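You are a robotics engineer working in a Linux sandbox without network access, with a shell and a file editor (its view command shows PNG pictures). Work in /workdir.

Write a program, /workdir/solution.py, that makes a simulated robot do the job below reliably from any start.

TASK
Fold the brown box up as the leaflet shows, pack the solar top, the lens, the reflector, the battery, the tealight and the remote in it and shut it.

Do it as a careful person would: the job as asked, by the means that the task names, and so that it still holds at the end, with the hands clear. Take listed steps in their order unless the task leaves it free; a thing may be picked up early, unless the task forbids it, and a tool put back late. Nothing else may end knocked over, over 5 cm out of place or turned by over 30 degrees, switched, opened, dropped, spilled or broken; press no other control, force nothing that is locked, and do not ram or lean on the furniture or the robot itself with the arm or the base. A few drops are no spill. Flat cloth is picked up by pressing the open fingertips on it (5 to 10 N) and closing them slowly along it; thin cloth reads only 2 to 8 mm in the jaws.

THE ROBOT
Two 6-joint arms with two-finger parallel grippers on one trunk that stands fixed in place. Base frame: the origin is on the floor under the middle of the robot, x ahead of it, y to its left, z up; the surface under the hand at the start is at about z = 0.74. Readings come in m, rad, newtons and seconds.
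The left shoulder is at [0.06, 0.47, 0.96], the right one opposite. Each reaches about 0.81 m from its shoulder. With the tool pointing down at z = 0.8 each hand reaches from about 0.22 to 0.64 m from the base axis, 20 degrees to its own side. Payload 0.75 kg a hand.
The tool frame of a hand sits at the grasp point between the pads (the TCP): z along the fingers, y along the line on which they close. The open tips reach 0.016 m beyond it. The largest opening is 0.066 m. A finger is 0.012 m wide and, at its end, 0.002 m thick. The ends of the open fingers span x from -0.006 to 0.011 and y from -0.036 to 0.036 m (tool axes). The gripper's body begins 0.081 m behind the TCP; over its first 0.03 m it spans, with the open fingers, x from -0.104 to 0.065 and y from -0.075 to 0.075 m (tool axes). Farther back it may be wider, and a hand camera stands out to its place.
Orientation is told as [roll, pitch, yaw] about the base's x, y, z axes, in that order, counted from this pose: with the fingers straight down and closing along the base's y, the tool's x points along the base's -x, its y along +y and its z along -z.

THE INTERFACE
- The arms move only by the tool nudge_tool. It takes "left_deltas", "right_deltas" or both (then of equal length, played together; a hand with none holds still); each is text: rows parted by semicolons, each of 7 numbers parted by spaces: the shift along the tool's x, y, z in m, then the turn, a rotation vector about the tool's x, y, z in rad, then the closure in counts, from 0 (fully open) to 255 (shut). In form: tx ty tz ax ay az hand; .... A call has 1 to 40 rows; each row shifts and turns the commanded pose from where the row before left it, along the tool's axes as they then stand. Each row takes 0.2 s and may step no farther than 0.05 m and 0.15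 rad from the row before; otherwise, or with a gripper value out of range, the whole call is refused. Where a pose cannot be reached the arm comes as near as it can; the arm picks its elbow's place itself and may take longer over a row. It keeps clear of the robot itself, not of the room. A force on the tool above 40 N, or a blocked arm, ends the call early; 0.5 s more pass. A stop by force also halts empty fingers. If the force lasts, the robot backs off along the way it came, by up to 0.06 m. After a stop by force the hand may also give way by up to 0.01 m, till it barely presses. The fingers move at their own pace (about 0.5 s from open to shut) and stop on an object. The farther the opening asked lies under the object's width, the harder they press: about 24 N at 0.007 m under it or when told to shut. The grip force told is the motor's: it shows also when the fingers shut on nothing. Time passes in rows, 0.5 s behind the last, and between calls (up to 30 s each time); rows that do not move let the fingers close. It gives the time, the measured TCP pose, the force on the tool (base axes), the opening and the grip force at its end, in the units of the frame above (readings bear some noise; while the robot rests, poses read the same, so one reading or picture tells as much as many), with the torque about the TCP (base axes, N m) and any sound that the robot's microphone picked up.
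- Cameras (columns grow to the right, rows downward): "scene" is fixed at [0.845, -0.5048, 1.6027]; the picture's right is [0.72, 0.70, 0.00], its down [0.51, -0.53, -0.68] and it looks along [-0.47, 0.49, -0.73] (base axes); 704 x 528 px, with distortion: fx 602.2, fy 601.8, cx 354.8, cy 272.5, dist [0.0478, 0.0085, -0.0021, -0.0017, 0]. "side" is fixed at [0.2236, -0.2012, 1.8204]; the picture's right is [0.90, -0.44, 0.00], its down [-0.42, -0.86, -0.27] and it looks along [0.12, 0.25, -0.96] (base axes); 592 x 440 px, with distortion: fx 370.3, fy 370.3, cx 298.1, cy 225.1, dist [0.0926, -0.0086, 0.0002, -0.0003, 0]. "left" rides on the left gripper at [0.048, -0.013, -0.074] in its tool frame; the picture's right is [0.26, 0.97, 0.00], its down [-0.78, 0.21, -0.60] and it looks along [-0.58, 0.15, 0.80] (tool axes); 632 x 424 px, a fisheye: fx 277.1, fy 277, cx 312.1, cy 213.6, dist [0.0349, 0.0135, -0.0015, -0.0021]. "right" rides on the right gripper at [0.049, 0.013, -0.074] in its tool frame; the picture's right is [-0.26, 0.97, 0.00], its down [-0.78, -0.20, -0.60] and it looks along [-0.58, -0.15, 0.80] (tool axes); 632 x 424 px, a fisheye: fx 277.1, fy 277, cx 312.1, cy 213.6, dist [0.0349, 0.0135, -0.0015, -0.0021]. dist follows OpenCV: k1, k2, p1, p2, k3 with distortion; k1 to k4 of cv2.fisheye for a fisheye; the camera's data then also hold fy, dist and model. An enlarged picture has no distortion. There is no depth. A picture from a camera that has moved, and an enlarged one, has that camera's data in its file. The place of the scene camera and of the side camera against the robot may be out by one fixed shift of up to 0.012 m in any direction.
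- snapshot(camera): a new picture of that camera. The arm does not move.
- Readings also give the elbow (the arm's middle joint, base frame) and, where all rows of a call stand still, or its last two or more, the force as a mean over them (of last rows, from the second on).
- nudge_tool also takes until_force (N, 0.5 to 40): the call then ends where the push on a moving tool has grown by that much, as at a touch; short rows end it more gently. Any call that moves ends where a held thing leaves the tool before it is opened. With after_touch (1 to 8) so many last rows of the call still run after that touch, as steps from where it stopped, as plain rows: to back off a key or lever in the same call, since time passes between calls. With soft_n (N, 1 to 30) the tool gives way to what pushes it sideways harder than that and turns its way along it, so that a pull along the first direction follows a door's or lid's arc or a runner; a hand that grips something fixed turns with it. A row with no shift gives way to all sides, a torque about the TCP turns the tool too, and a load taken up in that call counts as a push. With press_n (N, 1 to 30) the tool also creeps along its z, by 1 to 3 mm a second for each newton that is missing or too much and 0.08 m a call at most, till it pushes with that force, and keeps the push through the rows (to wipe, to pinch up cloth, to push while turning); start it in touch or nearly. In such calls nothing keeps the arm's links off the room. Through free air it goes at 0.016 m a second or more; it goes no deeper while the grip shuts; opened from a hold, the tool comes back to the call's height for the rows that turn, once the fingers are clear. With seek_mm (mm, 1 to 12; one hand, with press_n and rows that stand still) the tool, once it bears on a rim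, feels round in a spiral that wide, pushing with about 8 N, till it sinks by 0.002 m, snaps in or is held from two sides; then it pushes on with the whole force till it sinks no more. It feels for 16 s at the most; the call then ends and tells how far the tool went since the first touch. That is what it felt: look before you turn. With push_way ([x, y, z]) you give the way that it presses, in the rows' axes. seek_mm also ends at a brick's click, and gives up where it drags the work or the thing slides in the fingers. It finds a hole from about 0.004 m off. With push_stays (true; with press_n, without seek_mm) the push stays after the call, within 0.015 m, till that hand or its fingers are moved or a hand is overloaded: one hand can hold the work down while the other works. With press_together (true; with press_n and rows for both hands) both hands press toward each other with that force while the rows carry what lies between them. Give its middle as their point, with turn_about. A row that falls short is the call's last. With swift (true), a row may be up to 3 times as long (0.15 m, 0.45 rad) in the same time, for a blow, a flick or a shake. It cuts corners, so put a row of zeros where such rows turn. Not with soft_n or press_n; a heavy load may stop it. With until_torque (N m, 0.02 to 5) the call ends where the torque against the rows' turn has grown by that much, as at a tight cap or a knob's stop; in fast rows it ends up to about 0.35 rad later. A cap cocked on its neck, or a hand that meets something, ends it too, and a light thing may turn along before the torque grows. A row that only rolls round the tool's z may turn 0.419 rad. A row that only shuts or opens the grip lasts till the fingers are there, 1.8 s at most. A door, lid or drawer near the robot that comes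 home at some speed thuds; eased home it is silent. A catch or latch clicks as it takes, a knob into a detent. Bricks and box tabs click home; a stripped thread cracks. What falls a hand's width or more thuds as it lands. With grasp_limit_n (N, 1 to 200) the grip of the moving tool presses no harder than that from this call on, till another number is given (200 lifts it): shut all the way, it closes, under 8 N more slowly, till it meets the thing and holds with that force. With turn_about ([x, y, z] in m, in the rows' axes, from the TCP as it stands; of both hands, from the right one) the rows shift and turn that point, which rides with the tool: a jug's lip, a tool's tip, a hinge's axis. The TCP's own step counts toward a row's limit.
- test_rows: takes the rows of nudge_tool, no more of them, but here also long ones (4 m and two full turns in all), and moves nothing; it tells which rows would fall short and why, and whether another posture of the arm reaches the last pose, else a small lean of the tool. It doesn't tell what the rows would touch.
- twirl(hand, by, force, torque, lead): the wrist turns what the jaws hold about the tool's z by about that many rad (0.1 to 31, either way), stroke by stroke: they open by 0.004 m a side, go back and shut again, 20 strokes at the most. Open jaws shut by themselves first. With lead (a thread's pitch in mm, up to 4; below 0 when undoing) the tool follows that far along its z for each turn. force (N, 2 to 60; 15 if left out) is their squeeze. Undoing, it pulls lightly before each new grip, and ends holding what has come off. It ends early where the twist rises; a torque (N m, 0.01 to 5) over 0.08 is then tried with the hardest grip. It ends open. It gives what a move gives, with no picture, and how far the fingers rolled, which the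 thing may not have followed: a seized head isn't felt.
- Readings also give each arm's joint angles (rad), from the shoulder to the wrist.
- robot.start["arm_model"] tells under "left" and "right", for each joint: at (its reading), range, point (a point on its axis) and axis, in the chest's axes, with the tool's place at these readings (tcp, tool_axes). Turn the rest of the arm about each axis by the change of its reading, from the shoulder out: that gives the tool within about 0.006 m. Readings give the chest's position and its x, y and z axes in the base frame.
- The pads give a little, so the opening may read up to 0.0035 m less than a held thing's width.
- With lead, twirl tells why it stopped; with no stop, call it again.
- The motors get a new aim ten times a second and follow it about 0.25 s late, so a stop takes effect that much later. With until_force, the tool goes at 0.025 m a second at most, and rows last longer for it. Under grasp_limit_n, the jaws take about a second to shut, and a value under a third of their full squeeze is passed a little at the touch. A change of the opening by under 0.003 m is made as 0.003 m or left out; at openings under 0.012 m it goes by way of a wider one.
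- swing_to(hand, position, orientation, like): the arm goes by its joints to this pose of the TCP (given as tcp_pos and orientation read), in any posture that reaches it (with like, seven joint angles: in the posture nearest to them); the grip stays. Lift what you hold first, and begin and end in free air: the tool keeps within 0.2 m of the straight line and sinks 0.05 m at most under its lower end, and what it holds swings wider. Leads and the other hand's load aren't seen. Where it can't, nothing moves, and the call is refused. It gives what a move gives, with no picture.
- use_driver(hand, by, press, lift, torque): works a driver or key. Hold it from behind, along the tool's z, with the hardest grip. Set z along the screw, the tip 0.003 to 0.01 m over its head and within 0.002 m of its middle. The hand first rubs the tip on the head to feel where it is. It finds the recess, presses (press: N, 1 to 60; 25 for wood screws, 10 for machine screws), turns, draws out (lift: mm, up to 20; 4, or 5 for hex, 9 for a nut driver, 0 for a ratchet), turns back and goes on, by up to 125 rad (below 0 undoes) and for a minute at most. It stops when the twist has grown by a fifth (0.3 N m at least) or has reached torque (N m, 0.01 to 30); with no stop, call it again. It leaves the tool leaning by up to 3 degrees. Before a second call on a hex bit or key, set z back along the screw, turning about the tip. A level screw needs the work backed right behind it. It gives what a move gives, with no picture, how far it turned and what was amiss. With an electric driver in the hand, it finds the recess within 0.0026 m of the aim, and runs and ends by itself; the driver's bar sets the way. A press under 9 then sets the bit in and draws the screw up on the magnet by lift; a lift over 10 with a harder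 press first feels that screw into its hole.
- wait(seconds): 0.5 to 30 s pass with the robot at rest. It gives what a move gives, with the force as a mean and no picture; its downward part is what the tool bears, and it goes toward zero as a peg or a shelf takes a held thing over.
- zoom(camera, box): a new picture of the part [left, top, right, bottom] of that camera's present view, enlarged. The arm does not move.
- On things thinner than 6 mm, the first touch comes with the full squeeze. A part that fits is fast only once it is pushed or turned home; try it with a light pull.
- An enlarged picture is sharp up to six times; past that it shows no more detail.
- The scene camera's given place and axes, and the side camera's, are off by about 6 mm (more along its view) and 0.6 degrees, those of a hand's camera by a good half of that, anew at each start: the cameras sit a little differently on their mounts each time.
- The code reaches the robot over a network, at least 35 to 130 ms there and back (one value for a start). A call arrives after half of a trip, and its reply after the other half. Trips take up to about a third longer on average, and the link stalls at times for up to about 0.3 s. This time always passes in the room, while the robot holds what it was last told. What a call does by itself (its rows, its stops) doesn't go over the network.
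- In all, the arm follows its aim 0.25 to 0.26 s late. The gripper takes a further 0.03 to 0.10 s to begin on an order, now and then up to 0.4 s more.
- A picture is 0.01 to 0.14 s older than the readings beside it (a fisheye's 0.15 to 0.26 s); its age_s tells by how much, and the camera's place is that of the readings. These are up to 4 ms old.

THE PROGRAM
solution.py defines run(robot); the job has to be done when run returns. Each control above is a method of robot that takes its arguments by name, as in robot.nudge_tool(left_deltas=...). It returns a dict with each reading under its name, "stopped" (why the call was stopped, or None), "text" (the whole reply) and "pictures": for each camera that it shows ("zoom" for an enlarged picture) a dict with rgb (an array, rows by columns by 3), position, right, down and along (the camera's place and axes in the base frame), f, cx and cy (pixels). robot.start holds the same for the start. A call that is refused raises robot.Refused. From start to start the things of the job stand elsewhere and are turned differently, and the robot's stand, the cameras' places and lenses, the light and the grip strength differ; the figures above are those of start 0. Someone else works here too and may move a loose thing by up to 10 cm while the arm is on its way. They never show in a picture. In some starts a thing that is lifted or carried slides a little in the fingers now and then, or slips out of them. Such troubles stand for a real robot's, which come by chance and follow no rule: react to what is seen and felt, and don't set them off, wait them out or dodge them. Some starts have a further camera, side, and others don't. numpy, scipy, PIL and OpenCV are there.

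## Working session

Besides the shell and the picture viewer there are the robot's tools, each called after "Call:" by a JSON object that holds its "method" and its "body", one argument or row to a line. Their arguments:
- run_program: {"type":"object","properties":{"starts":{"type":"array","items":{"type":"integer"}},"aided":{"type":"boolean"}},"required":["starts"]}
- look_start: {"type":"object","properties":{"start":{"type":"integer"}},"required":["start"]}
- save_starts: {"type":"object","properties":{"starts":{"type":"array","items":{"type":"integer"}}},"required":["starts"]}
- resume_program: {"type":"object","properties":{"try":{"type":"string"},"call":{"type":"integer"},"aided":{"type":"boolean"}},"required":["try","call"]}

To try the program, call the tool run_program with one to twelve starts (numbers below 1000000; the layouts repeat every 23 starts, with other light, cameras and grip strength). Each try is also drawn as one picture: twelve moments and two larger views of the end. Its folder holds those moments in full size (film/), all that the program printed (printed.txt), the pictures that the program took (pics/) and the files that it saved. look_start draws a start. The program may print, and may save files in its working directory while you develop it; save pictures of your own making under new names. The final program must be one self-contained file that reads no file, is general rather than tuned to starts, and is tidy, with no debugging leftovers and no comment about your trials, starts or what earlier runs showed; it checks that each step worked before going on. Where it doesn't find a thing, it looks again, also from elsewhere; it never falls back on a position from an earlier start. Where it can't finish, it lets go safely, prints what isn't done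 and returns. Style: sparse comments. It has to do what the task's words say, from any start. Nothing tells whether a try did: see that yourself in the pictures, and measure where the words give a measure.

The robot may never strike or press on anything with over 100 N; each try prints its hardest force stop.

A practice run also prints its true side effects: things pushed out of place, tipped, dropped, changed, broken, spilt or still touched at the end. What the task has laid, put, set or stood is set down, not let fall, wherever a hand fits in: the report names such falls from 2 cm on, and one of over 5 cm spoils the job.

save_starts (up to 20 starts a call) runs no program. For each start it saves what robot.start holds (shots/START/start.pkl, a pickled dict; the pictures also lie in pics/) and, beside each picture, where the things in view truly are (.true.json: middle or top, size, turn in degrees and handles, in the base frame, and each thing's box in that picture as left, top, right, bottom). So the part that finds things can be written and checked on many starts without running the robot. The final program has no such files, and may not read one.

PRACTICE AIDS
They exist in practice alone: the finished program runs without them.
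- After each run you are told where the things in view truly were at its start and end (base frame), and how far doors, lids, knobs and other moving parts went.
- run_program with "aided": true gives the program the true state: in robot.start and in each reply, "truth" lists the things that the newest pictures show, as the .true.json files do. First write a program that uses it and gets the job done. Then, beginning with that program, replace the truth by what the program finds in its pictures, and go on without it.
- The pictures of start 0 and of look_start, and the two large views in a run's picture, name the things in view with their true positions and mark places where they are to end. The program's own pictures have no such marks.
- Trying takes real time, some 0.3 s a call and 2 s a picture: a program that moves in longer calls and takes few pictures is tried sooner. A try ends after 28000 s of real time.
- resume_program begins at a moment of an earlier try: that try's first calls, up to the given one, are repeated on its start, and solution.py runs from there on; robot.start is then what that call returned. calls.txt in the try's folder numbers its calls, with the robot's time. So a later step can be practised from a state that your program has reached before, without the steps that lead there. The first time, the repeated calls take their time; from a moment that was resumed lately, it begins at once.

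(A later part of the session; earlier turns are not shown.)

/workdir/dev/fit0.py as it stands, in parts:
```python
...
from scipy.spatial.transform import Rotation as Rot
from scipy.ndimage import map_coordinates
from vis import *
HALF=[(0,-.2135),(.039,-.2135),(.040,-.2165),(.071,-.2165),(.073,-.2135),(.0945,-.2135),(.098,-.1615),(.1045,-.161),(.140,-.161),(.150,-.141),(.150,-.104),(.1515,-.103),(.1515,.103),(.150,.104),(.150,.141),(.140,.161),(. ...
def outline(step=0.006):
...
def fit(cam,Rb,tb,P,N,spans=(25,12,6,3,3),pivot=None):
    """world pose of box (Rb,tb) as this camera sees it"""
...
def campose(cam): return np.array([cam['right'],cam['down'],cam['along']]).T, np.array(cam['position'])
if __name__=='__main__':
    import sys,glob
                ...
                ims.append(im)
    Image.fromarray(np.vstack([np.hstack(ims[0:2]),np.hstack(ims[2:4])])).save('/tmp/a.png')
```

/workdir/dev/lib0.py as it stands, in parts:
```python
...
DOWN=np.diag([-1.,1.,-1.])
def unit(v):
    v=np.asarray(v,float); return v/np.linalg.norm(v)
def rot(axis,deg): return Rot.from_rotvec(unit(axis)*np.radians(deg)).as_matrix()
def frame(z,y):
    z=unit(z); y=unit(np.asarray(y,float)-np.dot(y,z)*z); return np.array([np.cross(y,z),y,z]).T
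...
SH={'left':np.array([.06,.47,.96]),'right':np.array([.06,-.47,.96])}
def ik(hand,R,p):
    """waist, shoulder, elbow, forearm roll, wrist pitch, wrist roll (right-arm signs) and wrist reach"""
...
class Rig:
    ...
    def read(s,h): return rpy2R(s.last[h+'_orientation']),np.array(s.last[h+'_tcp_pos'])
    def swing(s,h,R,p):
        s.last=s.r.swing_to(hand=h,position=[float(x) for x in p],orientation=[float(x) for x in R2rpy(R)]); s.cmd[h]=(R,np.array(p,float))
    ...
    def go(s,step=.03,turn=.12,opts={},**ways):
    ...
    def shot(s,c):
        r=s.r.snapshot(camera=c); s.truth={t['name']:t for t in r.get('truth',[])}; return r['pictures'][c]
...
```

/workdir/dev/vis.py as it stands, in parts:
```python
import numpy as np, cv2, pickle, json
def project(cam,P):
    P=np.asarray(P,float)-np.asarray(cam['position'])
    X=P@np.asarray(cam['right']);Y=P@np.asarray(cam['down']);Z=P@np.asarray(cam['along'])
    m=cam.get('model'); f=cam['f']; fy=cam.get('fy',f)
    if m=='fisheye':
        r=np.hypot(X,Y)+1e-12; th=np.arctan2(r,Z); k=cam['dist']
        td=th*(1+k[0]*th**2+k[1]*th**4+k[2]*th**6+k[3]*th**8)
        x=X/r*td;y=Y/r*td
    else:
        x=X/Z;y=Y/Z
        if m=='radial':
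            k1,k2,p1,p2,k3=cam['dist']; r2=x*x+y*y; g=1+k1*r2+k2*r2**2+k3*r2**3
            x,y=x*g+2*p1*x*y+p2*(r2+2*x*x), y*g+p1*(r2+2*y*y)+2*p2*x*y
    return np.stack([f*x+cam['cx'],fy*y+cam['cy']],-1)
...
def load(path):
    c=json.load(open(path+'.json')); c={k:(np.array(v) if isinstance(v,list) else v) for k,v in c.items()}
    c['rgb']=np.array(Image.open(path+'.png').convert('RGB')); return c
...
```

```bash
cd /workdir/dev
cat > e_fing.py <<'E'
def run(robot):
    g=Rig(robot); sc=robot.start['pictures']['scene']; c=sc['position']
    g.swing('left',DOWN,[.3,.6,1.0])
    p=np.array([.4,-.05,.93]); v=unit(c-p); k=0
    for grip in (0,255):
      for ax in (0,1):
        z=unit(np.array([0,0,-1])+v[2]*v)
        best=None
        for roll in range(-90,91,10):
          for sg in (1,-1):
            zz=rot(v,roll)@z
            R=frame(zz,sg*v if ax else sg*np.cross(zz,v)); q,d=ik('right',R,p)
            if q is None or d>.59 or zz[2]>0: continue
            cost=abs(q[3])+abs(q[5])*.5+3*max(0,.3-abs(q[4]))+5*max(0,q[4]-1.9)
            if best is None or cost<best[0]: best=(cost,R)
        R=best[1]
        g.swing('right',R,p); g.go(right=[(R,p,grip)])
        R,pp=g.read('right')
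        X=pp-.045*R[:,2]-c; u=sc['f']*(X@sc['right'])/(X@sc['along'])+sc['cx']; w=sc['f']*(X@sc['down'])/(X@sc['along'])+sc['cy']; s=sc['f']*.1/np.linalg.norm(X)
        r=robot.zoom(camera='scene',box=[int(u-s*1.33),int(w-s),int(u+s*1.33),int(w+s)])
        pickle.dump((r['pictures']['zoom'],R,pp,ax),open(f'f{k}.pkl','wb')); k+=1
        g.shot('right')
E
cat lib0.py e_fing.py > ../solution.py; python3 -c "
import pickle
for i in range(23):
    s=pickle.load(open(f'../shots/{i}/start.pkl','rb')); p=s['pictures']; print(i,p['scene']['position'],p['scene']['f'],p['side']['position'],p['side']['f'],p['right']['f'])"
```

```text
0 [ 0.845  -0.5048  1.6027] 602.2 [ 0.2236 -0.2012  1.8204] 370.3 277.1
1 [-0.1099  0.3547  1.5498] 628.5 [ 0.1783 -0.1092  1.7821] 402.6 277.1
2 [-0.1072  0.3913  1.6017] 695.3 [ 0.2421 -0.2624  1.7941] 379.8 277.1
3 [0.6783 0.6326 1.5245] 546.7 [ 0.2515 -0.1821  1.8251] 350.8 277.1
4 [ 0.7913 -0.6081  1.5443] 564.3 [-0.0073 -0.0637  2.1397] 587.4 277.1
5 [ 0.7198 -0.5541  1.6355] 512.2 [ 0.1145 -0.2221  1.8003] 365.9 277.1
6 [-0.2246  0.467   1.3436] 715.3 [ 0.2246 -0.0399  1.792 ] 491.0 277.1
7 [ 0.146  -0.6097  1.5747] 474.2 [ 0.2149 -0.0341  1.7985] 469.7 277.1
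8 [0.6428 0.5168 1.6082] 578.3 [ 0.1597 -0.1587  1.8217] 341.6 277.1
9 [0.5979 0.5164 1.648 ] 531.8 [ 0.1327 -0.224   1.7929] 314.5 277.1
10 [0.2745 0.5263 1.6028] 615.6 [ 0.225  -0.1094  1.7929] 444.3 277.1
11 [0.4488 0.769  1.4245] 610.3 [ 2.2280e-01 -1.4000e-03  1.8305e+00] 478.9 277.1
12 [ 0.191  -0.5595  1.6278] 472.5 [0.2298 0.1481 1.7712] 339.7 277.1
13 [0.7244 0.5707 1.5201] 579.5 [0.0644 0.1091 2.1301] 587.4 277.1
14 [0.7184 0.5006 1.5872] 576.4 [ 0.0424 -0.1383  1.7832] 441.5 277.1
15 [0.8409 0.2927 1.6039] 643.2 [ 0.2254 -0.2155  1.7428] 351.3 277.1
16 [0.8038 1.3579 1.807 ] 715.3 [0.1234 0.1513 1.8047] 395.9 277.1
17 [0.0496 0.7148 1.955 ] 715.3 [0.0077 0.0264 1.7913] 471.9 277.1
18 [-0.226   0.8528  2.164 ] 715.3 [ 0.2293 -0.1826  1.7842] 386.8 277.1
19 [0.7892 0.7121 1.3768] 704.0 [0.1726 0.2    1.8183] 389.0 277.1
20 [-0.254   0.4398  1.3828] 609.0 [0.2121 0.1181 1.8015] 430.9 277.1
21 [-0.2475  0.4116  1.4117] 707.5 [ 0.4457 -0.1026  1.8288] 308.1 277.1
22 [0.6903 0.6855 1.4496] 612.7 [-0.0182 -0.3144  2.0886] 568.1 277.1
```

Call:
{"method": "run_program", "body": {
  "starts": [19]
}}

```text
start 19: the program ran to its end; ended at 13 s after 17 calls; force stops 0; side effects: none; picture: runs/006_start19/film.png
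truly, at the start (base frame, m): brown box middle [0.385, -0.004, 0.741], turned 150.0 degrees; solar top middle [0.267, 0.247, 0.75], turned 6.0 degrees; brown box inside top [0.384, -0.006, 0.743], turned 150.0 degrees; lens middle [0.28, 0.361, 0.751], turned 3.0 degrees; reflector middle [0.354, 0.29, 0.752], turned 27.0 degrees; battery middle [0.398, 0.394, 0.748], turned -16.0 degrees; tealight middle [0.509, 0.231, 0.753], turned 15.0 degrees; remote middle [0.483, 0.357, 0.748], turned 11.0 degrees; brown box right side middle [0.275, 0.06, 0.741], turned to 0.0 degrees (shut 90.0, open 0.0); brown box right back ear middle [0.209, -0.055, 0.741], turned to 0.0 degrees (shut 90.0, open 0.0); brown box back wall middle [0.319, -0.119, 0.741], turned to -0.0 degrees (shut 90.0, open 0.0); brown box right front ear middle [0.341, 0.174, 0.741], turned to -0.0 degrees (shut 90.0, open 0.0); brown box front wall middle [0.451, 0.11, 0.741], turned to -0.0 degrees (shut 90.0, open 0.0); brown box left side middle [0.495, -0.068, 0.741], turned to 0.0 degrees (shut 90.0, open 0.0); brown box wall top middle [0.466, 0.135, 0.741], turned to -0.0 degrees (shut 90.0, open 0.0); brown box right lid wing middle [0.152, -0.173, 0.741], turned to 0.0 degrees (shut 90.0, open 0.0)
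truly, at the end (base frame, m): brown box middle [0.385, -0.004, 0.741], turned 150.0 degrees; solar top middle [0.267, 0.247, 0.75], turned 6.0 degrees; brown box inside top [0.384, -0.006, 0.743], turned 150.0 degrees; lens middle [0.28, 0.361, 0.751], turned 3.0 degrees; reflector middle [0.354, 0.29, 0.752], turned 27.0 degrees; battery middle [0.398, 0.394, 0.748], turned -16.0 degrees; tealight middle [0.509, 0.231, 0.753], turned 15.0 degrees; remote middle [0.483, 0.357, 0.748], turned 11.0 degrees; brown box left side middle [0.495, -0.068, 0.741], turned to 0.0 degrees (shut 90.0, open 0.0); brown box back wall middle [0.319, -0.119, 0.741], turned to -0.0 degrees (shut 90.0, open 0.0); brown box left back ear middle [0.429, -0.182, 0.741], turned to 0.0 degrees (shut 90.0, open 0.0); brown box right side middle [0.275, 0.06, 0.741], turned to 0.0 degrees (shut 90.0, open 0.0); brown box front wall middle [0.451, 0.11, 0.741], turned to -0.0 degrees (shut 90.0, open 0.0); brown box right back ear middle [0.209, -0.055, 0.741], turned to 0.0 degrees (shut 90.0, open 0.0); brown box left front ear middle [0.561, 0.047, 0.741], turned to -0.0 degrees (shut 90.0, open 0.0); brown box wall top middle [0.466, 0.135, 0.741], turned to -0.0 degrees (shut 90.0, open 0.0)
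truly, parts that move: brown box right side turns from 90 (shut) to 0 (open) degrees: 0 at the start, 0 to 0 on the way, 0 at the end; brown box right back ear turns from 90 (shut) to 0 (open) degrees: 0 at the start, 0 to 0 on the way, 0 at the end; brown box back wall turns from 90 (shut) to 0 (open) degrees: -0 at the start, -0 to -0 on the way, -0 at the end; brown box right front ear turns from 90 (shut) to 0 (open) degrees: -0 at the start, -0 to -0 on the way, -0 at the end; brown box front wall turns from 90 (shut) to 0 (open) degrees: -0 at the start, -0 to -0 on the way, -0 at the end; brown box left side turns from 90 (shut) to 0 (open) degrees: 0 at the start, 0 to 0 on the way, 0 at the end; brown box wall top turns from 90 (shut) to 0 (open) degrees: -0 at the start, -0 to -0 on the way, -0 at the end; brown box right lid wing turns from 90 (shut) to 0 (open) degrees: 0 at the start, 0 to 0 on the way, 0 at the end
```

```bash
cd /workdir/dev; python3 - <<'E'
from vis import *
ims=[]
for k in range(4):
    cam,R,p,ax=pickle.load(open(f'../runs/006_start19/f{k}.pkl','rb'))
    res=0.0003; a=np.arange(-0.11,0.11,res); z=np.arange(-0.135,0.04,res)
    Z,A=np.meshgrid(z,a,indexing='ij')
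    X=p+Z[...,None]*R[:,2]+A[...,None]*R[:,1-ax]
    uv=project(cam,X).astype(np.float32); im=cv2.remap(cam['rgb'],uv[...,0],uv[...,1],cv2.INTER_CUBIC)
    im=(255*(im/255.)**0.55).astype(np.uint8)
    for v in np.arange(-0.1,0.101,0.02):
        c=int((v+0.11)/res); cv2.line(im,(c,0),(c,10),(255,0,0)); cv2.putText(im,f'{v*1000:.0f}',(c,22),0,0.4,(255,0,0))
    for v in np.arange(-0.12,0.04,0.02):
        c=int((v+0.135)/res); cv2.line(im,(0,c),(10,c),(255,0,0)); cv2.putText(im,f'{v*1000:.0f}',(12,c),0,0.4,(255,0,0))
    cv2.putText(im,'horizontal = tool '+'yx'[ax],(60,560),0,0.6,(255,0,0))
    ims.append(im)
Image.fromarray(np.vstack([np.hstack(ims[:2]),np.hstack(ims[2:])])).save('/tmp/a.png')
E
```

```text
(no output)
```

View /tmp/a.png

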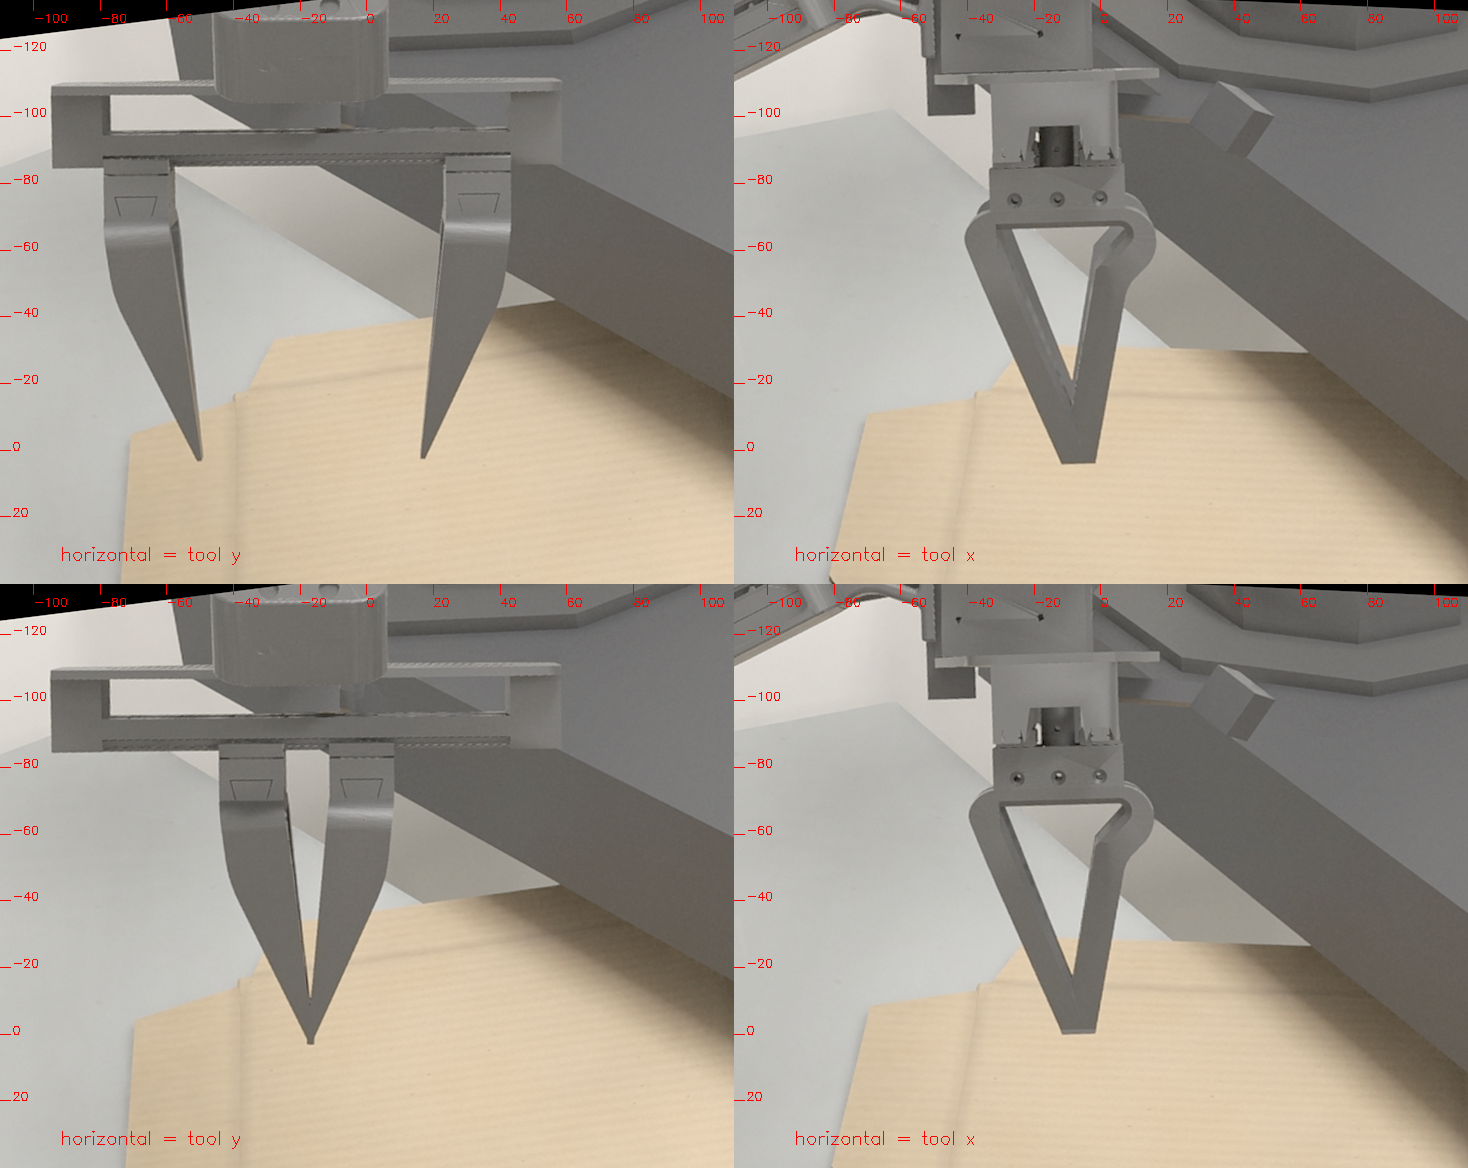

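```bash
cd /workdir/dev
python3 - <<'E'
v=open('vis.py').read(); f=open('fit0.py').read()
proj=v[v.index('def project'):v.index('def top')]
body=f[f.index('HALF='):f.index("if __name__")]
open('lib1.py','w').write("from scipy.ndimage import map_coordinates\n"+proj+body+'''
TIP=np.array([.005,0,.016])
def angles(r):
    return {t['name'][10:].replace('right','R').replace('left','L'):round(t['now']) for t in r.get('truth',[]) if 'now' in t and abs(t['now'])>.5}
def boxtruth(r):
    for t in r.get('truth',[]):
        if t['name']=='brown box': return t['centre'],t['yaw'],t['tilt']
class Exp(Rig):
    def __init__(s,robot):
        super().__init__(robot); s.B={}
        if 'pictures' not in robot.start or 'truth' not in robot.start or not boxtruth(robot.start): s.last=robot.wait(seconds=.5)
        s.sync()
    def sync(s):
        r=s.r.snapshot(camera='side'); c,yaw,_=boxtruth(r)
        for h in SH: s.B[h]=(rot([0,0,1],yaw),np.array([c[0],c[1],.74]))
    def locate(s,h,P=None):
        P,N=outline() if P is None else P
        cam=s.shot(h); Rb,tb,ok,r,_=fit(cam,*s.B[h],P,N,spans=(30,20,12,6,3,3)); s.B[h]=(Rb,tb)
        R,p=s.read(h); print('  loc',h,(abs(r)<1).sum(),'tip in box',np.round(1000*Rb.T@(p+R@TIP-tb),1))
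    def W(s,h,R,tip,*g,point=TIP):
        Rb,tb=s.B[h]; R=Rb@R
        return (R,Rb@np.array(tip)+tb-R@point,*g)
    def T(s,h,tag):
        R,p=s.read(h); Rb,tb=s.B[h]
        print(tag,h[0],'tip',np.round(1000*Rb.T@(p+R@TIP-tb)),'off',np.round(1000*(p-s.cmd[h][1])),'F',s.last[h+'_ft_force'],'gap',s.last[h+'_finger_gap'],s.last[h+'_finger_force'],angles(s.last),boxtruth(s.last))
''')
E
cat > e1.py <<'E'
def run(robot):
    g=Exp(robot); h='right'
    R=frame([0,0,-1],[1,0,0])
    g.swing(h,*g.W(h,R,[.128,.02,.10]))
    g.locate(h); g.go(right=[g.W(h,R,[.128,.02,.03])],step=.015); g.locate(h); g.T(h,'hover')
    R=rot([0,1,0],3)@R
    for z in (.01,.005,0,-.005,-.01):
        g.go(right=[g.W(h,R,[.128,.02,z])],step=.005); g.T(h,f'z {z}')
    g.locate(h)
    for c in (40,70,110,160,220):
        g.go(right=[g.W(h,R,[.128,.02,-.01],c)],opts=dict(grasp_limit_n=8)); g.T(h,f'close {c}'); g.shot(h); print(g.truth['brown box right side']['now'])
E
cat lib0.py lib1.py e1.py > ../solution.py
```

```text
(no output)
```

Call:
{"method": "run_program", "body": {
  "starts": [7],
  "aided": true
}}

```text
start 7: the program ran to its end; ended at 27 s after 21 calls; force stops 1, the hardest at 40 N; side effects: spares box right side is still touched; picture: runs/007_start7/film.png
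truly, at the start (base frame, m): brown box middle [0.462, -0.051, 0.741], turned -179.0 degrees; solar top middle [0.328, 0.237, 0.75], turned 12.0 degrees; brown box inside top [0.462, -0.053, 0.743], turned -179.0 degrees; lens middle [0.311, 0.319, 0.751], turned 13.0 degrees; reflector middle [0.423, 0.219, 0.752], turned 0.0 degrees; battery middle [0.46, 0.361, 0.748], turned 7.0 degrees; tealight middle [0.532, 0.234, 0.753], turned 45.0 degrees; remote middle [0.632, 0.242, 0.748], turned 14.0 degrees; brown box right front ear middle [0.332, 0.079, 0.741], turned to -0.0 degrees (shut 90.0, open 0.0); brown box right side middle [0.335, -0.054, 0.741], turned to 0.0 degrees (shut 90.0, open 0.0); brown box inner wall middle [0.458, 0.138, 0.741], turned to 0.0 degrees (shut 90.0, open 0.0); brown box wall top middle [0.459, 0.11, 0.741], turned to -0.0 degrees (shut 90.0, open 0.0); brown box front wall middle [0.459, 0.081, 0.741], turned to -0.0 degrees (shut 90.0, open 0.0); brown box right back ear middle [0.337, -0.185, 0.741], turned to 0.0 degrees (shut 90.0, open 0.0); brown box left front ear middle [0.586, 0.084, 0.741], turned to -0.0 degrees (shut 90.0, open 0.0); brown box back wall middle [0.464, -0.184, 0.741], turned to -0.0 degrees (shut 90.0, open 0.0)
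truly, at the end (base frame, m): brown box middle [0.465, -0.047, 0.741], turned -180.0 degrees; solar top middle [0.328, 0.237, 0.75], turned 12.0 degrees; brown box inside top [0.465, -0.049, 0.743], turned -180.0 degrees; lens middle [0.311, 0.319, 0.751], turned 13.0 degrees; reflector middle [0.423, 0.219, 0.752], turned 0.0 degrees; battery middle [0.46, 0.361, 0.748], turned 7.0 degrees; tealight middle [0.532, 0.234, 0.753], turned 45.0 degrees; remote middle [0.632, 0.242, 0.748], turned 14.0 degrees; brown box right side middle [0.337, -0.048, 0.742], turned to 0.0 degrees (shut 90.0, open 0.0); brown box right back ear middle [0.338, -0.18, 0.742], turned to 0.1 degrees (shut 90.0, open 0.0); brown box right front ear middle [0.337, 0.085, 0.742], turned to 0.0 degrees (shut 90.0, open 0.0); brown box back wall middle [0.465, -0.18, 0.741], turned to 0.0 degrees (shut 90.0, open 0.0); brown box front wall middle [0.464, 0.085, 0.742], turned to 0.0 degrees (shut 90.0, open 0.0); brown box wall top middle [0.464, 0.114, 0.742], turned to -0.0 degrees (shut 90.0, open 0.0); brown box inner wall middle [0.464, 0.142, 0.742], turned to -0.0 degrees (shut 90.0, open 0.0); brown box right lid wing middle [0.349, -0.311, 0.742], turned to 0.0 degrees (shut 90.0, open 0.0)
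truly, parts that move: brown box right front ear turns from 90 (shut) to 0 (open) degrees: -0 at the start, -0 to -0 on the way, 0 at the end; brown box right side turns from 90 (shut) to 0 (open) degrees: 0 at the start, 0 to 0 on the way, 0 at the end; brown box inner wall turns from 90 (shut) to 0 (open) degrees: 0 at the start, 0 to 0 on the way, -0 at the end; brown box wall top turns from 90 (shut) to 0 (open) degrees: -0 at the start, -0 to -0 on the way, -0 at the end; brown box front wall turns from 90 (shut) to 0 (open) degrees: -0 at the start, -0 to -0 on the way, 0 at the end; brown box right back ear turns from 90 (shut) to 0 (open) degrees: 0 at the start, 0 to 0.1 on the way, 0.1 at the end; brown box left front ear turns from 90 (shut) to 0 (open) degrees: -0 at the start, -0 to -0 on the way, -0 at the end; brown box back wall turns from 90 (shut) to 0 (open) degrees: -0 at the start, -0 to -0 on the way, 0 at the end
  loc right 107 tip in box [132.9  19.7  85.5]
  loc right 100 tip in box [131.7  23.7  30. ]
hover r tip [132.  24.  30.] off [-2. -1. -3.] F [0.7, 1.4, 3.9] gap 0.0661 0.1 {} ([0.462, -0.051, 0.741], -179.0, 0)
z 0.01 r tip [128.  23.   8.] off [-0. -3. -2.] F [1.4, 1.1, 3.5] gap 0.0661 0.1 {} ([0.462, -0.051, 0.741], -179.0, 0)
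z 0.005 r tip [129.  24.   4.] off [-1. -4. -1.] F [-1.2, -3.1, 7.3] gap 0.0658 0.2 {} ([0.462, -0.051, 0.741], -179.0, 0)
z 0 r tip [129.  23.   4.] off [-0. -3.  4.] F [-2.5, -5.2, 18.6] gap 0.0661 0.1 {} ([0.462, -0.051, 0.741], -179.0, 0)
z -0.005 r tip [128.  23.   4.] off [-0. -3.  9.] F [-2.8, -6.0, 26.3] gap 0.0661 0.2 {} ([0.462, -0.051, 0.741], -179.0, 0)
z -0.01 r tip [128.  22.   4.] off [ 0. -2. 14.] F [-7.1, -12.8, 35.3] gap 0.0661 0.0 {} ([0.462, -0.051, 0.741], -179.0, 0)
  loc right 85 tip in box [129.3  24.3   0.6]
STOP stopped in row 1 (right hand): the force on the tool passed its limit at 40 N (the readings are from after the stop); the commanded pose is now the measured one
close 40 r tip [131.  24.   1.] off [0. 0. 0.] F [4.3, 6.7, 4.8] gap 0.0636 1.5 {} ([0.462, -0.051, 0.741], -179.0, 0)
0.0
close 70 r tip [131.  23.   1.] off [-3. -3. 11.] F [-12.2, -19.2, 22.7] gap 0.0571 4.9 {} ([0.462, -0.05, 0.741], -179.0, 0)
0.0
close 110 r tip [128.  18.   1.] off [ 0.  2. 11.] F [-7.8, -10.5, 16.8] gap 0.0482 6.0 {} ([0.464, -0.048, 0.741], -180.0, 0)
0.0
close 160 r tip [127.  17.   1.] off [ 1.  3. 11.] F [-4.9, -6.8, 16.2] gap 0.0482 5.8 {} ([0.465, -0.047, 0.741], -180.0, 0)
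0.0
close 220 r tip [127.  17.   1.] off [ 1.  3. 11.] F [-5.5, -5.5, 16.1] gap 0.0482 5.4 {} ([0.465, -0.047, 0.741], -180.0, 0)
0.0
```

```bash
cd /workdir/dev
cat > e2.py <<'E'
def run(robot):
    g=Exp(robot)
    RL=frame([0,.6,-.8],[-1,0,0])
    g.swing('right',DOWN,[.3,-.35,.95])
    g.swing('left',*g.W('left',RL,[0,-.07,.08])); g.locate('left')
    g.go(left=[g.W('left',RL,[0,-.07,.02],120)],step=.015); g.locate('left')
    g.go(left=[g.W('left',RL,[0,-.07,-.003])],step=.005); g.T('left','hold')
    h='right'; F=TIP+[0,.033,0]
    for k,tilt in enumerate((0,15,30,45)):
        R=rot([0,1,0],tilt+4)@rot([1,0,0],-15)@frame([0,0,-1],[1,0,0])
        w=lambda x,z: g.W(h,R,[x,.06,z],point=F)
        if k==0: g.swing(h,*w(.165,.06))
        else: g.go(right=[w(.165,.06)])
        g.go(right=[w(.165,.02)],step=.015); g.locate(h)
        g.go(right=[w(.165,-.002)],step=.005); g.T(h,f'tilt {tilt} down')
        for x in (.155,.15,.145,.14):
            g.go(right=[w(x,-.002)],step=.005); g.T(h,f' x {x}')
        g.shot(h)
        g.go(right=[w(.14,.01)],step=.004); g.T(h,f' up')
        g.go(right=[w(.17,.01),w(.165,.06)],step=.015); g.T(h,f' out')
E
cat lib0.py lib1.py e2.py > ../solution.py
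```

```text
(no output)
```

Call:
{"method": "run_program", "body": {
  "starts": [7],
  "aided": true
}}

```text
start 7: the program ran to its end; ended at 54 s after 51 calls; force stops 2, the hardest at 40 N; side effects: none; picture: runs/008_start7/film.png
truly, at the start (base frame, m): brown box middle [0.462, -0.051, 0.741], turned -179.0 degrees; solar top middle [0.328, 0.237, 0.75], turned 12.0 degrees; brown box inside top [0.462, -0.053, 0.743], turned -179.0 degrees; lens middle [0.311, 0.319, 0.751], turned 13.0 degrees; reflector middle [0.423, 0.219, 0.752], turned 0.0 degrees; battery middle [0.46, 0.361, 0.748], turned 7.0 degrees; tealight middle [0.532, 0.234, 0.753], turned 45.0 degrees; remote middle [0.632, 0.242, 0.748], turned 14.0 degrees; brown box right front ear middle [0.332, 0.079, 0.741], turned to -0.0 degrees (shut 90.0, open 0.0); brown box right side middle [0.335, -0.054, 0.741], turned to 0.0 degrees (shut 90.0, open 0.0); brown box inner wall middle [0.458, 0.138, 0.741], turned to 0.0 degrees (shut 90.0, open 0.0); brown box wall top middle [0.459, 0.11, 0.741], turned to -0.0 degrees (shut 90.0, open 0.0); brown box front wall middle [0.459, 0.081, 0.741], turned to -0.0 degrees (shut 90.0, open 0.0); brown box right back ear middle [0.337, -0.185, 0.741], turned to 0.0 degrees (shut 90.0, open 0.0); brown box left front ear middle [0.586, 0.084, 0.741], turned to -0.0 degrees (shut 90.0, open 0.0); brown box back wall middle [0.464, -0.184, 0.741], turned to -0.0 degrees (shut 90.0, open 0.0)
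truly, at the end (base frame, m): brown box middle [0.517, -0.075, 0.742], turned -177.0 degrees; solar top middle [0.328, 0.237, 0.75], turned 12.0 degrees; brown box inside top [0.517, -0.077, 0.743], turned -177.0 degrees; lens middle [0.311, 0.319, 0.751], turned 13.0 degrees; reflector middle [0.423, 0.219, 0.752], turned 0.0 degrees; battery middle [0.46, 0.361, 0.748], turned 7.0 degrees; tealight middle [0.532, 0.234, 0.753], turned 45.0 degrees; remote middle [0.632, 0.242, 0.748], turned 14.0 degrees; brown box front wall middle [0.511, 0.057, 0.742], turned to 0.0 degrees (shut 90.0, open 0.0); brown box wall top middle [0.51, 0.086, 0.742], turned to -0.0 degrees (shut 90.0, open 0.0); brown box right front ear middle [0.384, 0.051, 0.742], turned to 0.1 degrees (shut 90.0, open 0.0); brown box right side middle [0.39, -0.081, 0.742], turned to -0.0 degrees (shut 90.0, open 0.0); brown box inner wall middle [0.509, 0.114, 0.742], turned to -0.0 degrees (shut 90.0, open 0.0); brown box right back ear middle [0.396, -0.213, 0.742], turned to 0.0 degrees (shut 90.0, open 0.0); brown box left front ear middle [0.638, 0.063, 0.742], turned to 0.0 degrees (shut 90.0, open 0.0); brown box left side middle [0.644, -0.07, 0.742], turned to -0.0 degrees (shut 90.0, open 0.0)
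truly, parts that move: brown box right front ear turns from 90 (shut) to 0 (open) degrees: -0 at the start, -0 to 0.1 on the way, 0.1 at the end; brown box right side turns from 90 (shut) to 0 (open) degrees: 0 at the start, 0 to 0.1 on the way, -0 at the end; brown box inner wall turns from 90 (shut) to 0 (open) degrees: 0 at the start, 0 to 0 on the way, -0 at the end; brown box wall top turns from 90 (shut) to 0 (open) degrees: -0 at the start, -0 to -0 on the way, -0 at the end; brown box front wall turns from 90 (shut) to 0 (open) degrees: -0 at the start, -0 to 0.1 on the way, 0 at the end; brown box right back ear turns from 90 (shut) to 0 (open) degrees: 0 at the start, 0 to 0 on the way, 0 at the end; brown box left front ear turns from 90 (shut) to 0 (open) degrees: -0 at the start, -0 to -0 on the way, 0 at the end; brown box back wall turns from 90 (shut) to 0 (open) degrees: -0 at the start, -0 to -0 on the way, -0 at the end
OP stopped in row 1 (right hand): the force on the tool passed its limit at 40 N (the readings are from after the stop); the commanded pose is now the measured one
 x 0.145 r tip [128.  53.  15.] off [0. 0. 0.] F [0.7, -1.1, 3.2] gap 0.0661 0.0 {} ([0.482, -0.074, 0.742], -177.0, 0)
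 x 0.14 r tip [122.  54.  15.] off [-13.   6.   6.] F [-17.5, -13.6, 31.3] gap 0.0661 0.4 {} ([0.482, -0.074, 0.742], -177.0, 0)
 up r tip [114.  59.  15.] off [-5.  0. -6.] F [-1.1, -0.4, -7.3] gap 0.0658 0.1 {} ([0.491, -0.076, 0.742], -177.0, 0)
 out r tip [138.  63.  62.] off [-4. -4. -9.] F [-0.4, -0.3, -8.6] gap 0.0661 0.1 {} ([0.491, -0.076, 0.742], -177.0, 0)
  loc right 124 tip in box [144.8  50.   41.7]
tilt 30 down r tip [138.  55.  23.] off [-1.  4.  6.] F [-4.2, -3.3, 11.3] gap 0.0658 0.1 {} ([0.491, -0.076, 0.742], -177.0, 0)
 x 0.155 r tip [136.  53.  22.] off [-9.  6.  6.] F [-18.3, -16.3, 21.9] gap 0.0658 0.0 {} ([0.491, -0.076, 0.742], -177.0, 0)
 x 0.15 r tip [134.  52.  23.] off [-12.   7.   6.] F [-16.2, -13.1, 15.0] gap 0.0661 0.0 {} ([0.491, -0.076, 0.742], -177.0, 0)
 x 0.145 r tip [128.  50.  23.] off [-11.   9.   6.] F [-15.6, -11.5, 17.4] gap 0.0661 0.0 {} ([0.491, -0.076, 0.742], -177.0, 0)
 x 0.14 r tip [117.  53.  22.] off [-5.  6.  6.] F [-5.1, -5.2, 8.0] gap 0.0658 0.1 {} ([0.501, -0.075, 0.742], -178.0, 0)
 up r tip [115.  59.  22.] off [-3.  0. -7.] F [1.9, 3.7, -7.6] gap 0.0661 0.0 {} ([0.503, -0.075, 0.742], -178.0, 0)
 out r tip [143.  63.  70.] off [-5. -3. -8.] F [0.4, 0.5, -6.7] gap 0.0661 0.0 {} ([0.503, -0.075, 0.742], -178.0, 0)
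  loc right 128 tip in box [155.5  64.1  46.9]
tilt 45 down r tip [147.  59.  29.] off [-4.  1.  6.] F [-11.5, -12.7, 18.2] gap 0.065 0.0 {} ([0.503, -0.075, 0.742], -178.0, 0)
 x 0.155 r tip [143.  54.  29.] off [-10.   6.   6.] F [-15.9, -10.1, 15.3] gap 0.0655 0.0 {} ([0.503, -0.075, 0.742], -178.0, 0)
 x 0.15 r tip [139.  51.  29.] off [-11.   8.   5.] F [-16.0, -11.1, 17.7] gap 0.0652 0.1 {} ([0.503, -0.075, 0.742], -178.0, 0)
 x 0.145 r tip [135.  50.  29.] off [-12.  10.   5.] F [-9.5, -7.4, 6.0] gap 0.0652 0.1 {} ([0.503, -0.075, 0.742], -178.0, 0)
 x 0.14 r tip [119.  59.  28.] off [-0.  1.  5.] F [-4.9, -5.7, 8.2] gap 0.0655 0.0 {} ([0.517, -0.075, 0.742], -177.0, 0)
 up r tip [119.  60.  29.] off [-1. -1. -6.] F [2.2, 5.1, -10.8] gap 0.0661 0.1 {} ([0.517, -0.075, 0.742], -177.0, 0)
 out r tip [144.  59.  80.] off [-1.  1. -4.] F [3.0, 7.0, -8.5] gap 0.0661 0.1 {} ([0.517, -0.075, 0.742], -177.0, 0)
```

```bash
cd /workdir; head -22 runs/008_start7/printed.txt | cut -c1-170
```

```text
  loc left 150 tip in box [  6.8 -76.5  68.8]
  loc left 96 tip in box [  -2.5 -105.5   15.1]
hold l tip [-11. -73.   6.] off [10.  4.  9.] F [-10.4, 11.7, 16.8] gap 0.035 0.1 {} ([0.474, -0.074, 0.741], -179.0, 0)
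  loc right 89 tip in box [146.7  40.7  25.4]
tilt 0 down r tip [140.  54.   7.] off [-7.  6.  6.] F [-4.2, -2.2, 23.4] gap 0.0661 0.3 {} ([0.474, -0.075, 0.741], -179.0, 0)
 x 0.155 r tip [140.  53.   6.] off [-17.   6.   6.] F [-17.9, -13.6, 28.8] gap 0.0661 0.2 {} ([0.474, -0.075, 0.741], -179.0, 0)
STOP stopped in row 1 (right hand): the force on the tool passed its limit at 40 N (the readings are from after the stop); the commanded pose is now the measured one
 x 0.15 r tip [139.  53.   6.] off [0. 0. 0.] F [1.0, 0.1, 5.2] gap 0.0655 0.1 {} ([0.474, -0.075, 0.741], -179.0, 0)
 x 0.145 r tip [134.  53.   7.] off [-22.   7.   6.] F [-22.5, -17.7, 25.6] gap 0.0661 0.3 {} ([0.475, -0.075, 0.741], -179.0, 0)
 x 0.14 r tip [130.  51.   7.] off [-23.   9.   7.] F [-20.8, -13.4, 22.3] gap 0.0661 0.4 {} ([0.475, -0.075, 0.741], -179.0, 0)
 up r tip [111.  63.   7.] off [-4. -3. -5.] F [-2.3, -1.5, -4.4] gap 0.0661 0.0 {} ([0.482, -0.074, 0.742], -177.0, 0)
 out r tip [137.  64.  53.] off [-5. -4. -9.] F [0.6, 0.4, -8.4] gap 0.0661 0.1 {} ([0.482, -0.074, 0.742], -177.0, 0)
  loc right 112 tip in box [140.4  50.1  35.8]
tilt 15 down r tip [133.  57.  16.] off [0. 3. 7.] F [-3.1, -0.3, 9.5] gap 0.0661 0.0 {} ([0.482, -0.074, 0.742], -177.0, 0)
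 x 0.155 r tip [132.  56.  15.] off [-9.  3.  6.] F [-15.2, -13.7, 22.6] gap 0.0661 0.1 {} ([0.482, -0.074, 0.742], -177.0, 0)
 x 0.15 r tip [132.  55.  15.] off [-13.   4.   6.] F [-20.6, -17.4, 23.8] gap 0.0661 0.3 {} ([0.482, -0.074, 0.742], -177.0, 0)
STOP stopped in row 1 (right hand): the force on the tool passed its limit at 40 N (the readings are from after the stop); the commanded pose is now the measured one
 x 0.145 r tip [128.  53.  15.] off [0. 0. 0.] F [0.7, -1.1, 3.2] gap 0.0661 0.0 {} ([0.482, -0.074, 0.742], -177.0, 0)
 x 0.14 r tip [122.  54.  15.] off [-13.   6.   6.] F [-17.5, -13.6, 31.3] gap 0.0661 0.4 {} ([0.482, -0.074, 0.742], -177.0, 0)
 up r tip [114.  59.  15.] off [-5.  0. -6.] F [-1.1, -0.4, -7.3] gap 0.0658 0.1 {} ([0.491, -0.076, 0.742], -177.0, 0)
 out r tip [138.  63.  62.] off [-4. -4. -9.] F [-0.4, -0.3, -8.6] gap 0.0661 0.1 {} ([0.491, -0.076, 0.742], -177.0, 0)
  loc right 124 tip in box [144.8  50.   41.7]
```

View /workdir/runs/008_start7/film.png

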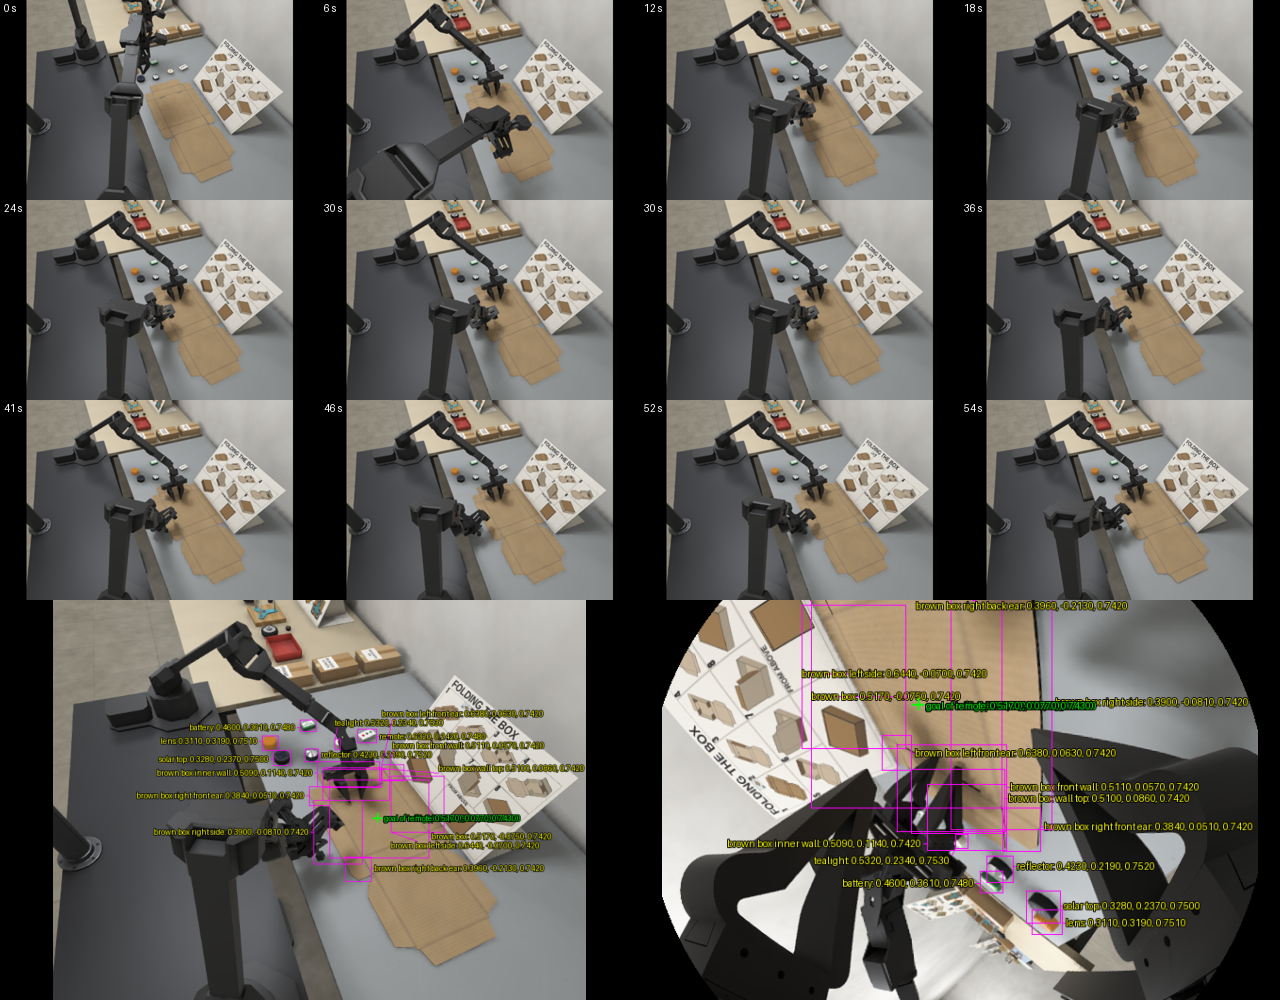

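```bash
cd /workdir/dev
cat > e3.py <<'E'
def run(robot):
    g=Exp(robot); h='right'
    R=frame([0,0,-1],[1,0,0]); F=TIP+[0,-.033,0]
    g.swing(h,*g.W(h,R,[.09,.02,.10],point=F))
    g.locate(h); g.go(right=[g.W(h,R,[.09,.02,.04],point=F)],step=.015); g.locate(h); g.T(h,'hover')
    R=rot([0,1,0],2)@R
    g.go(right=[g.W(h,R,[.09,.02,-.002],point=F)],step=.005); g.T(h,f'down')
    g.shot(h)
    g.go(right=[g.W(h,R,[.09,.02,-.002],255,point=F)],opts=dict(grasp_limit_n=5)); g.T(h,f'close'); g.shot(h)
    for a in (4,8,12,16,20,25,30,40):
        F=TIP+[0,-g.last['right_finger_gap']/2,0]
        g.go(right=[g.W(h,rot([0,1,0],-a)@R,[.09,.02,-.002],255,point=F)],turn=.04); g.T(h,f'roll {a}')
    g.shot(h)
    g.go(right=[(*g.cmd[h],0)]); g.T(h,'open')
    g.go(right=[(g.cmd[h][0],g.cmd[h][1]+[0,0,.06])]); g.T(h,'up')
    g.last=robot.wait(seconds=10); g.T(h,'wait')
E
cat lib0.py lib1.py e3.py > ../solution.py
```

```text
(no output)
```

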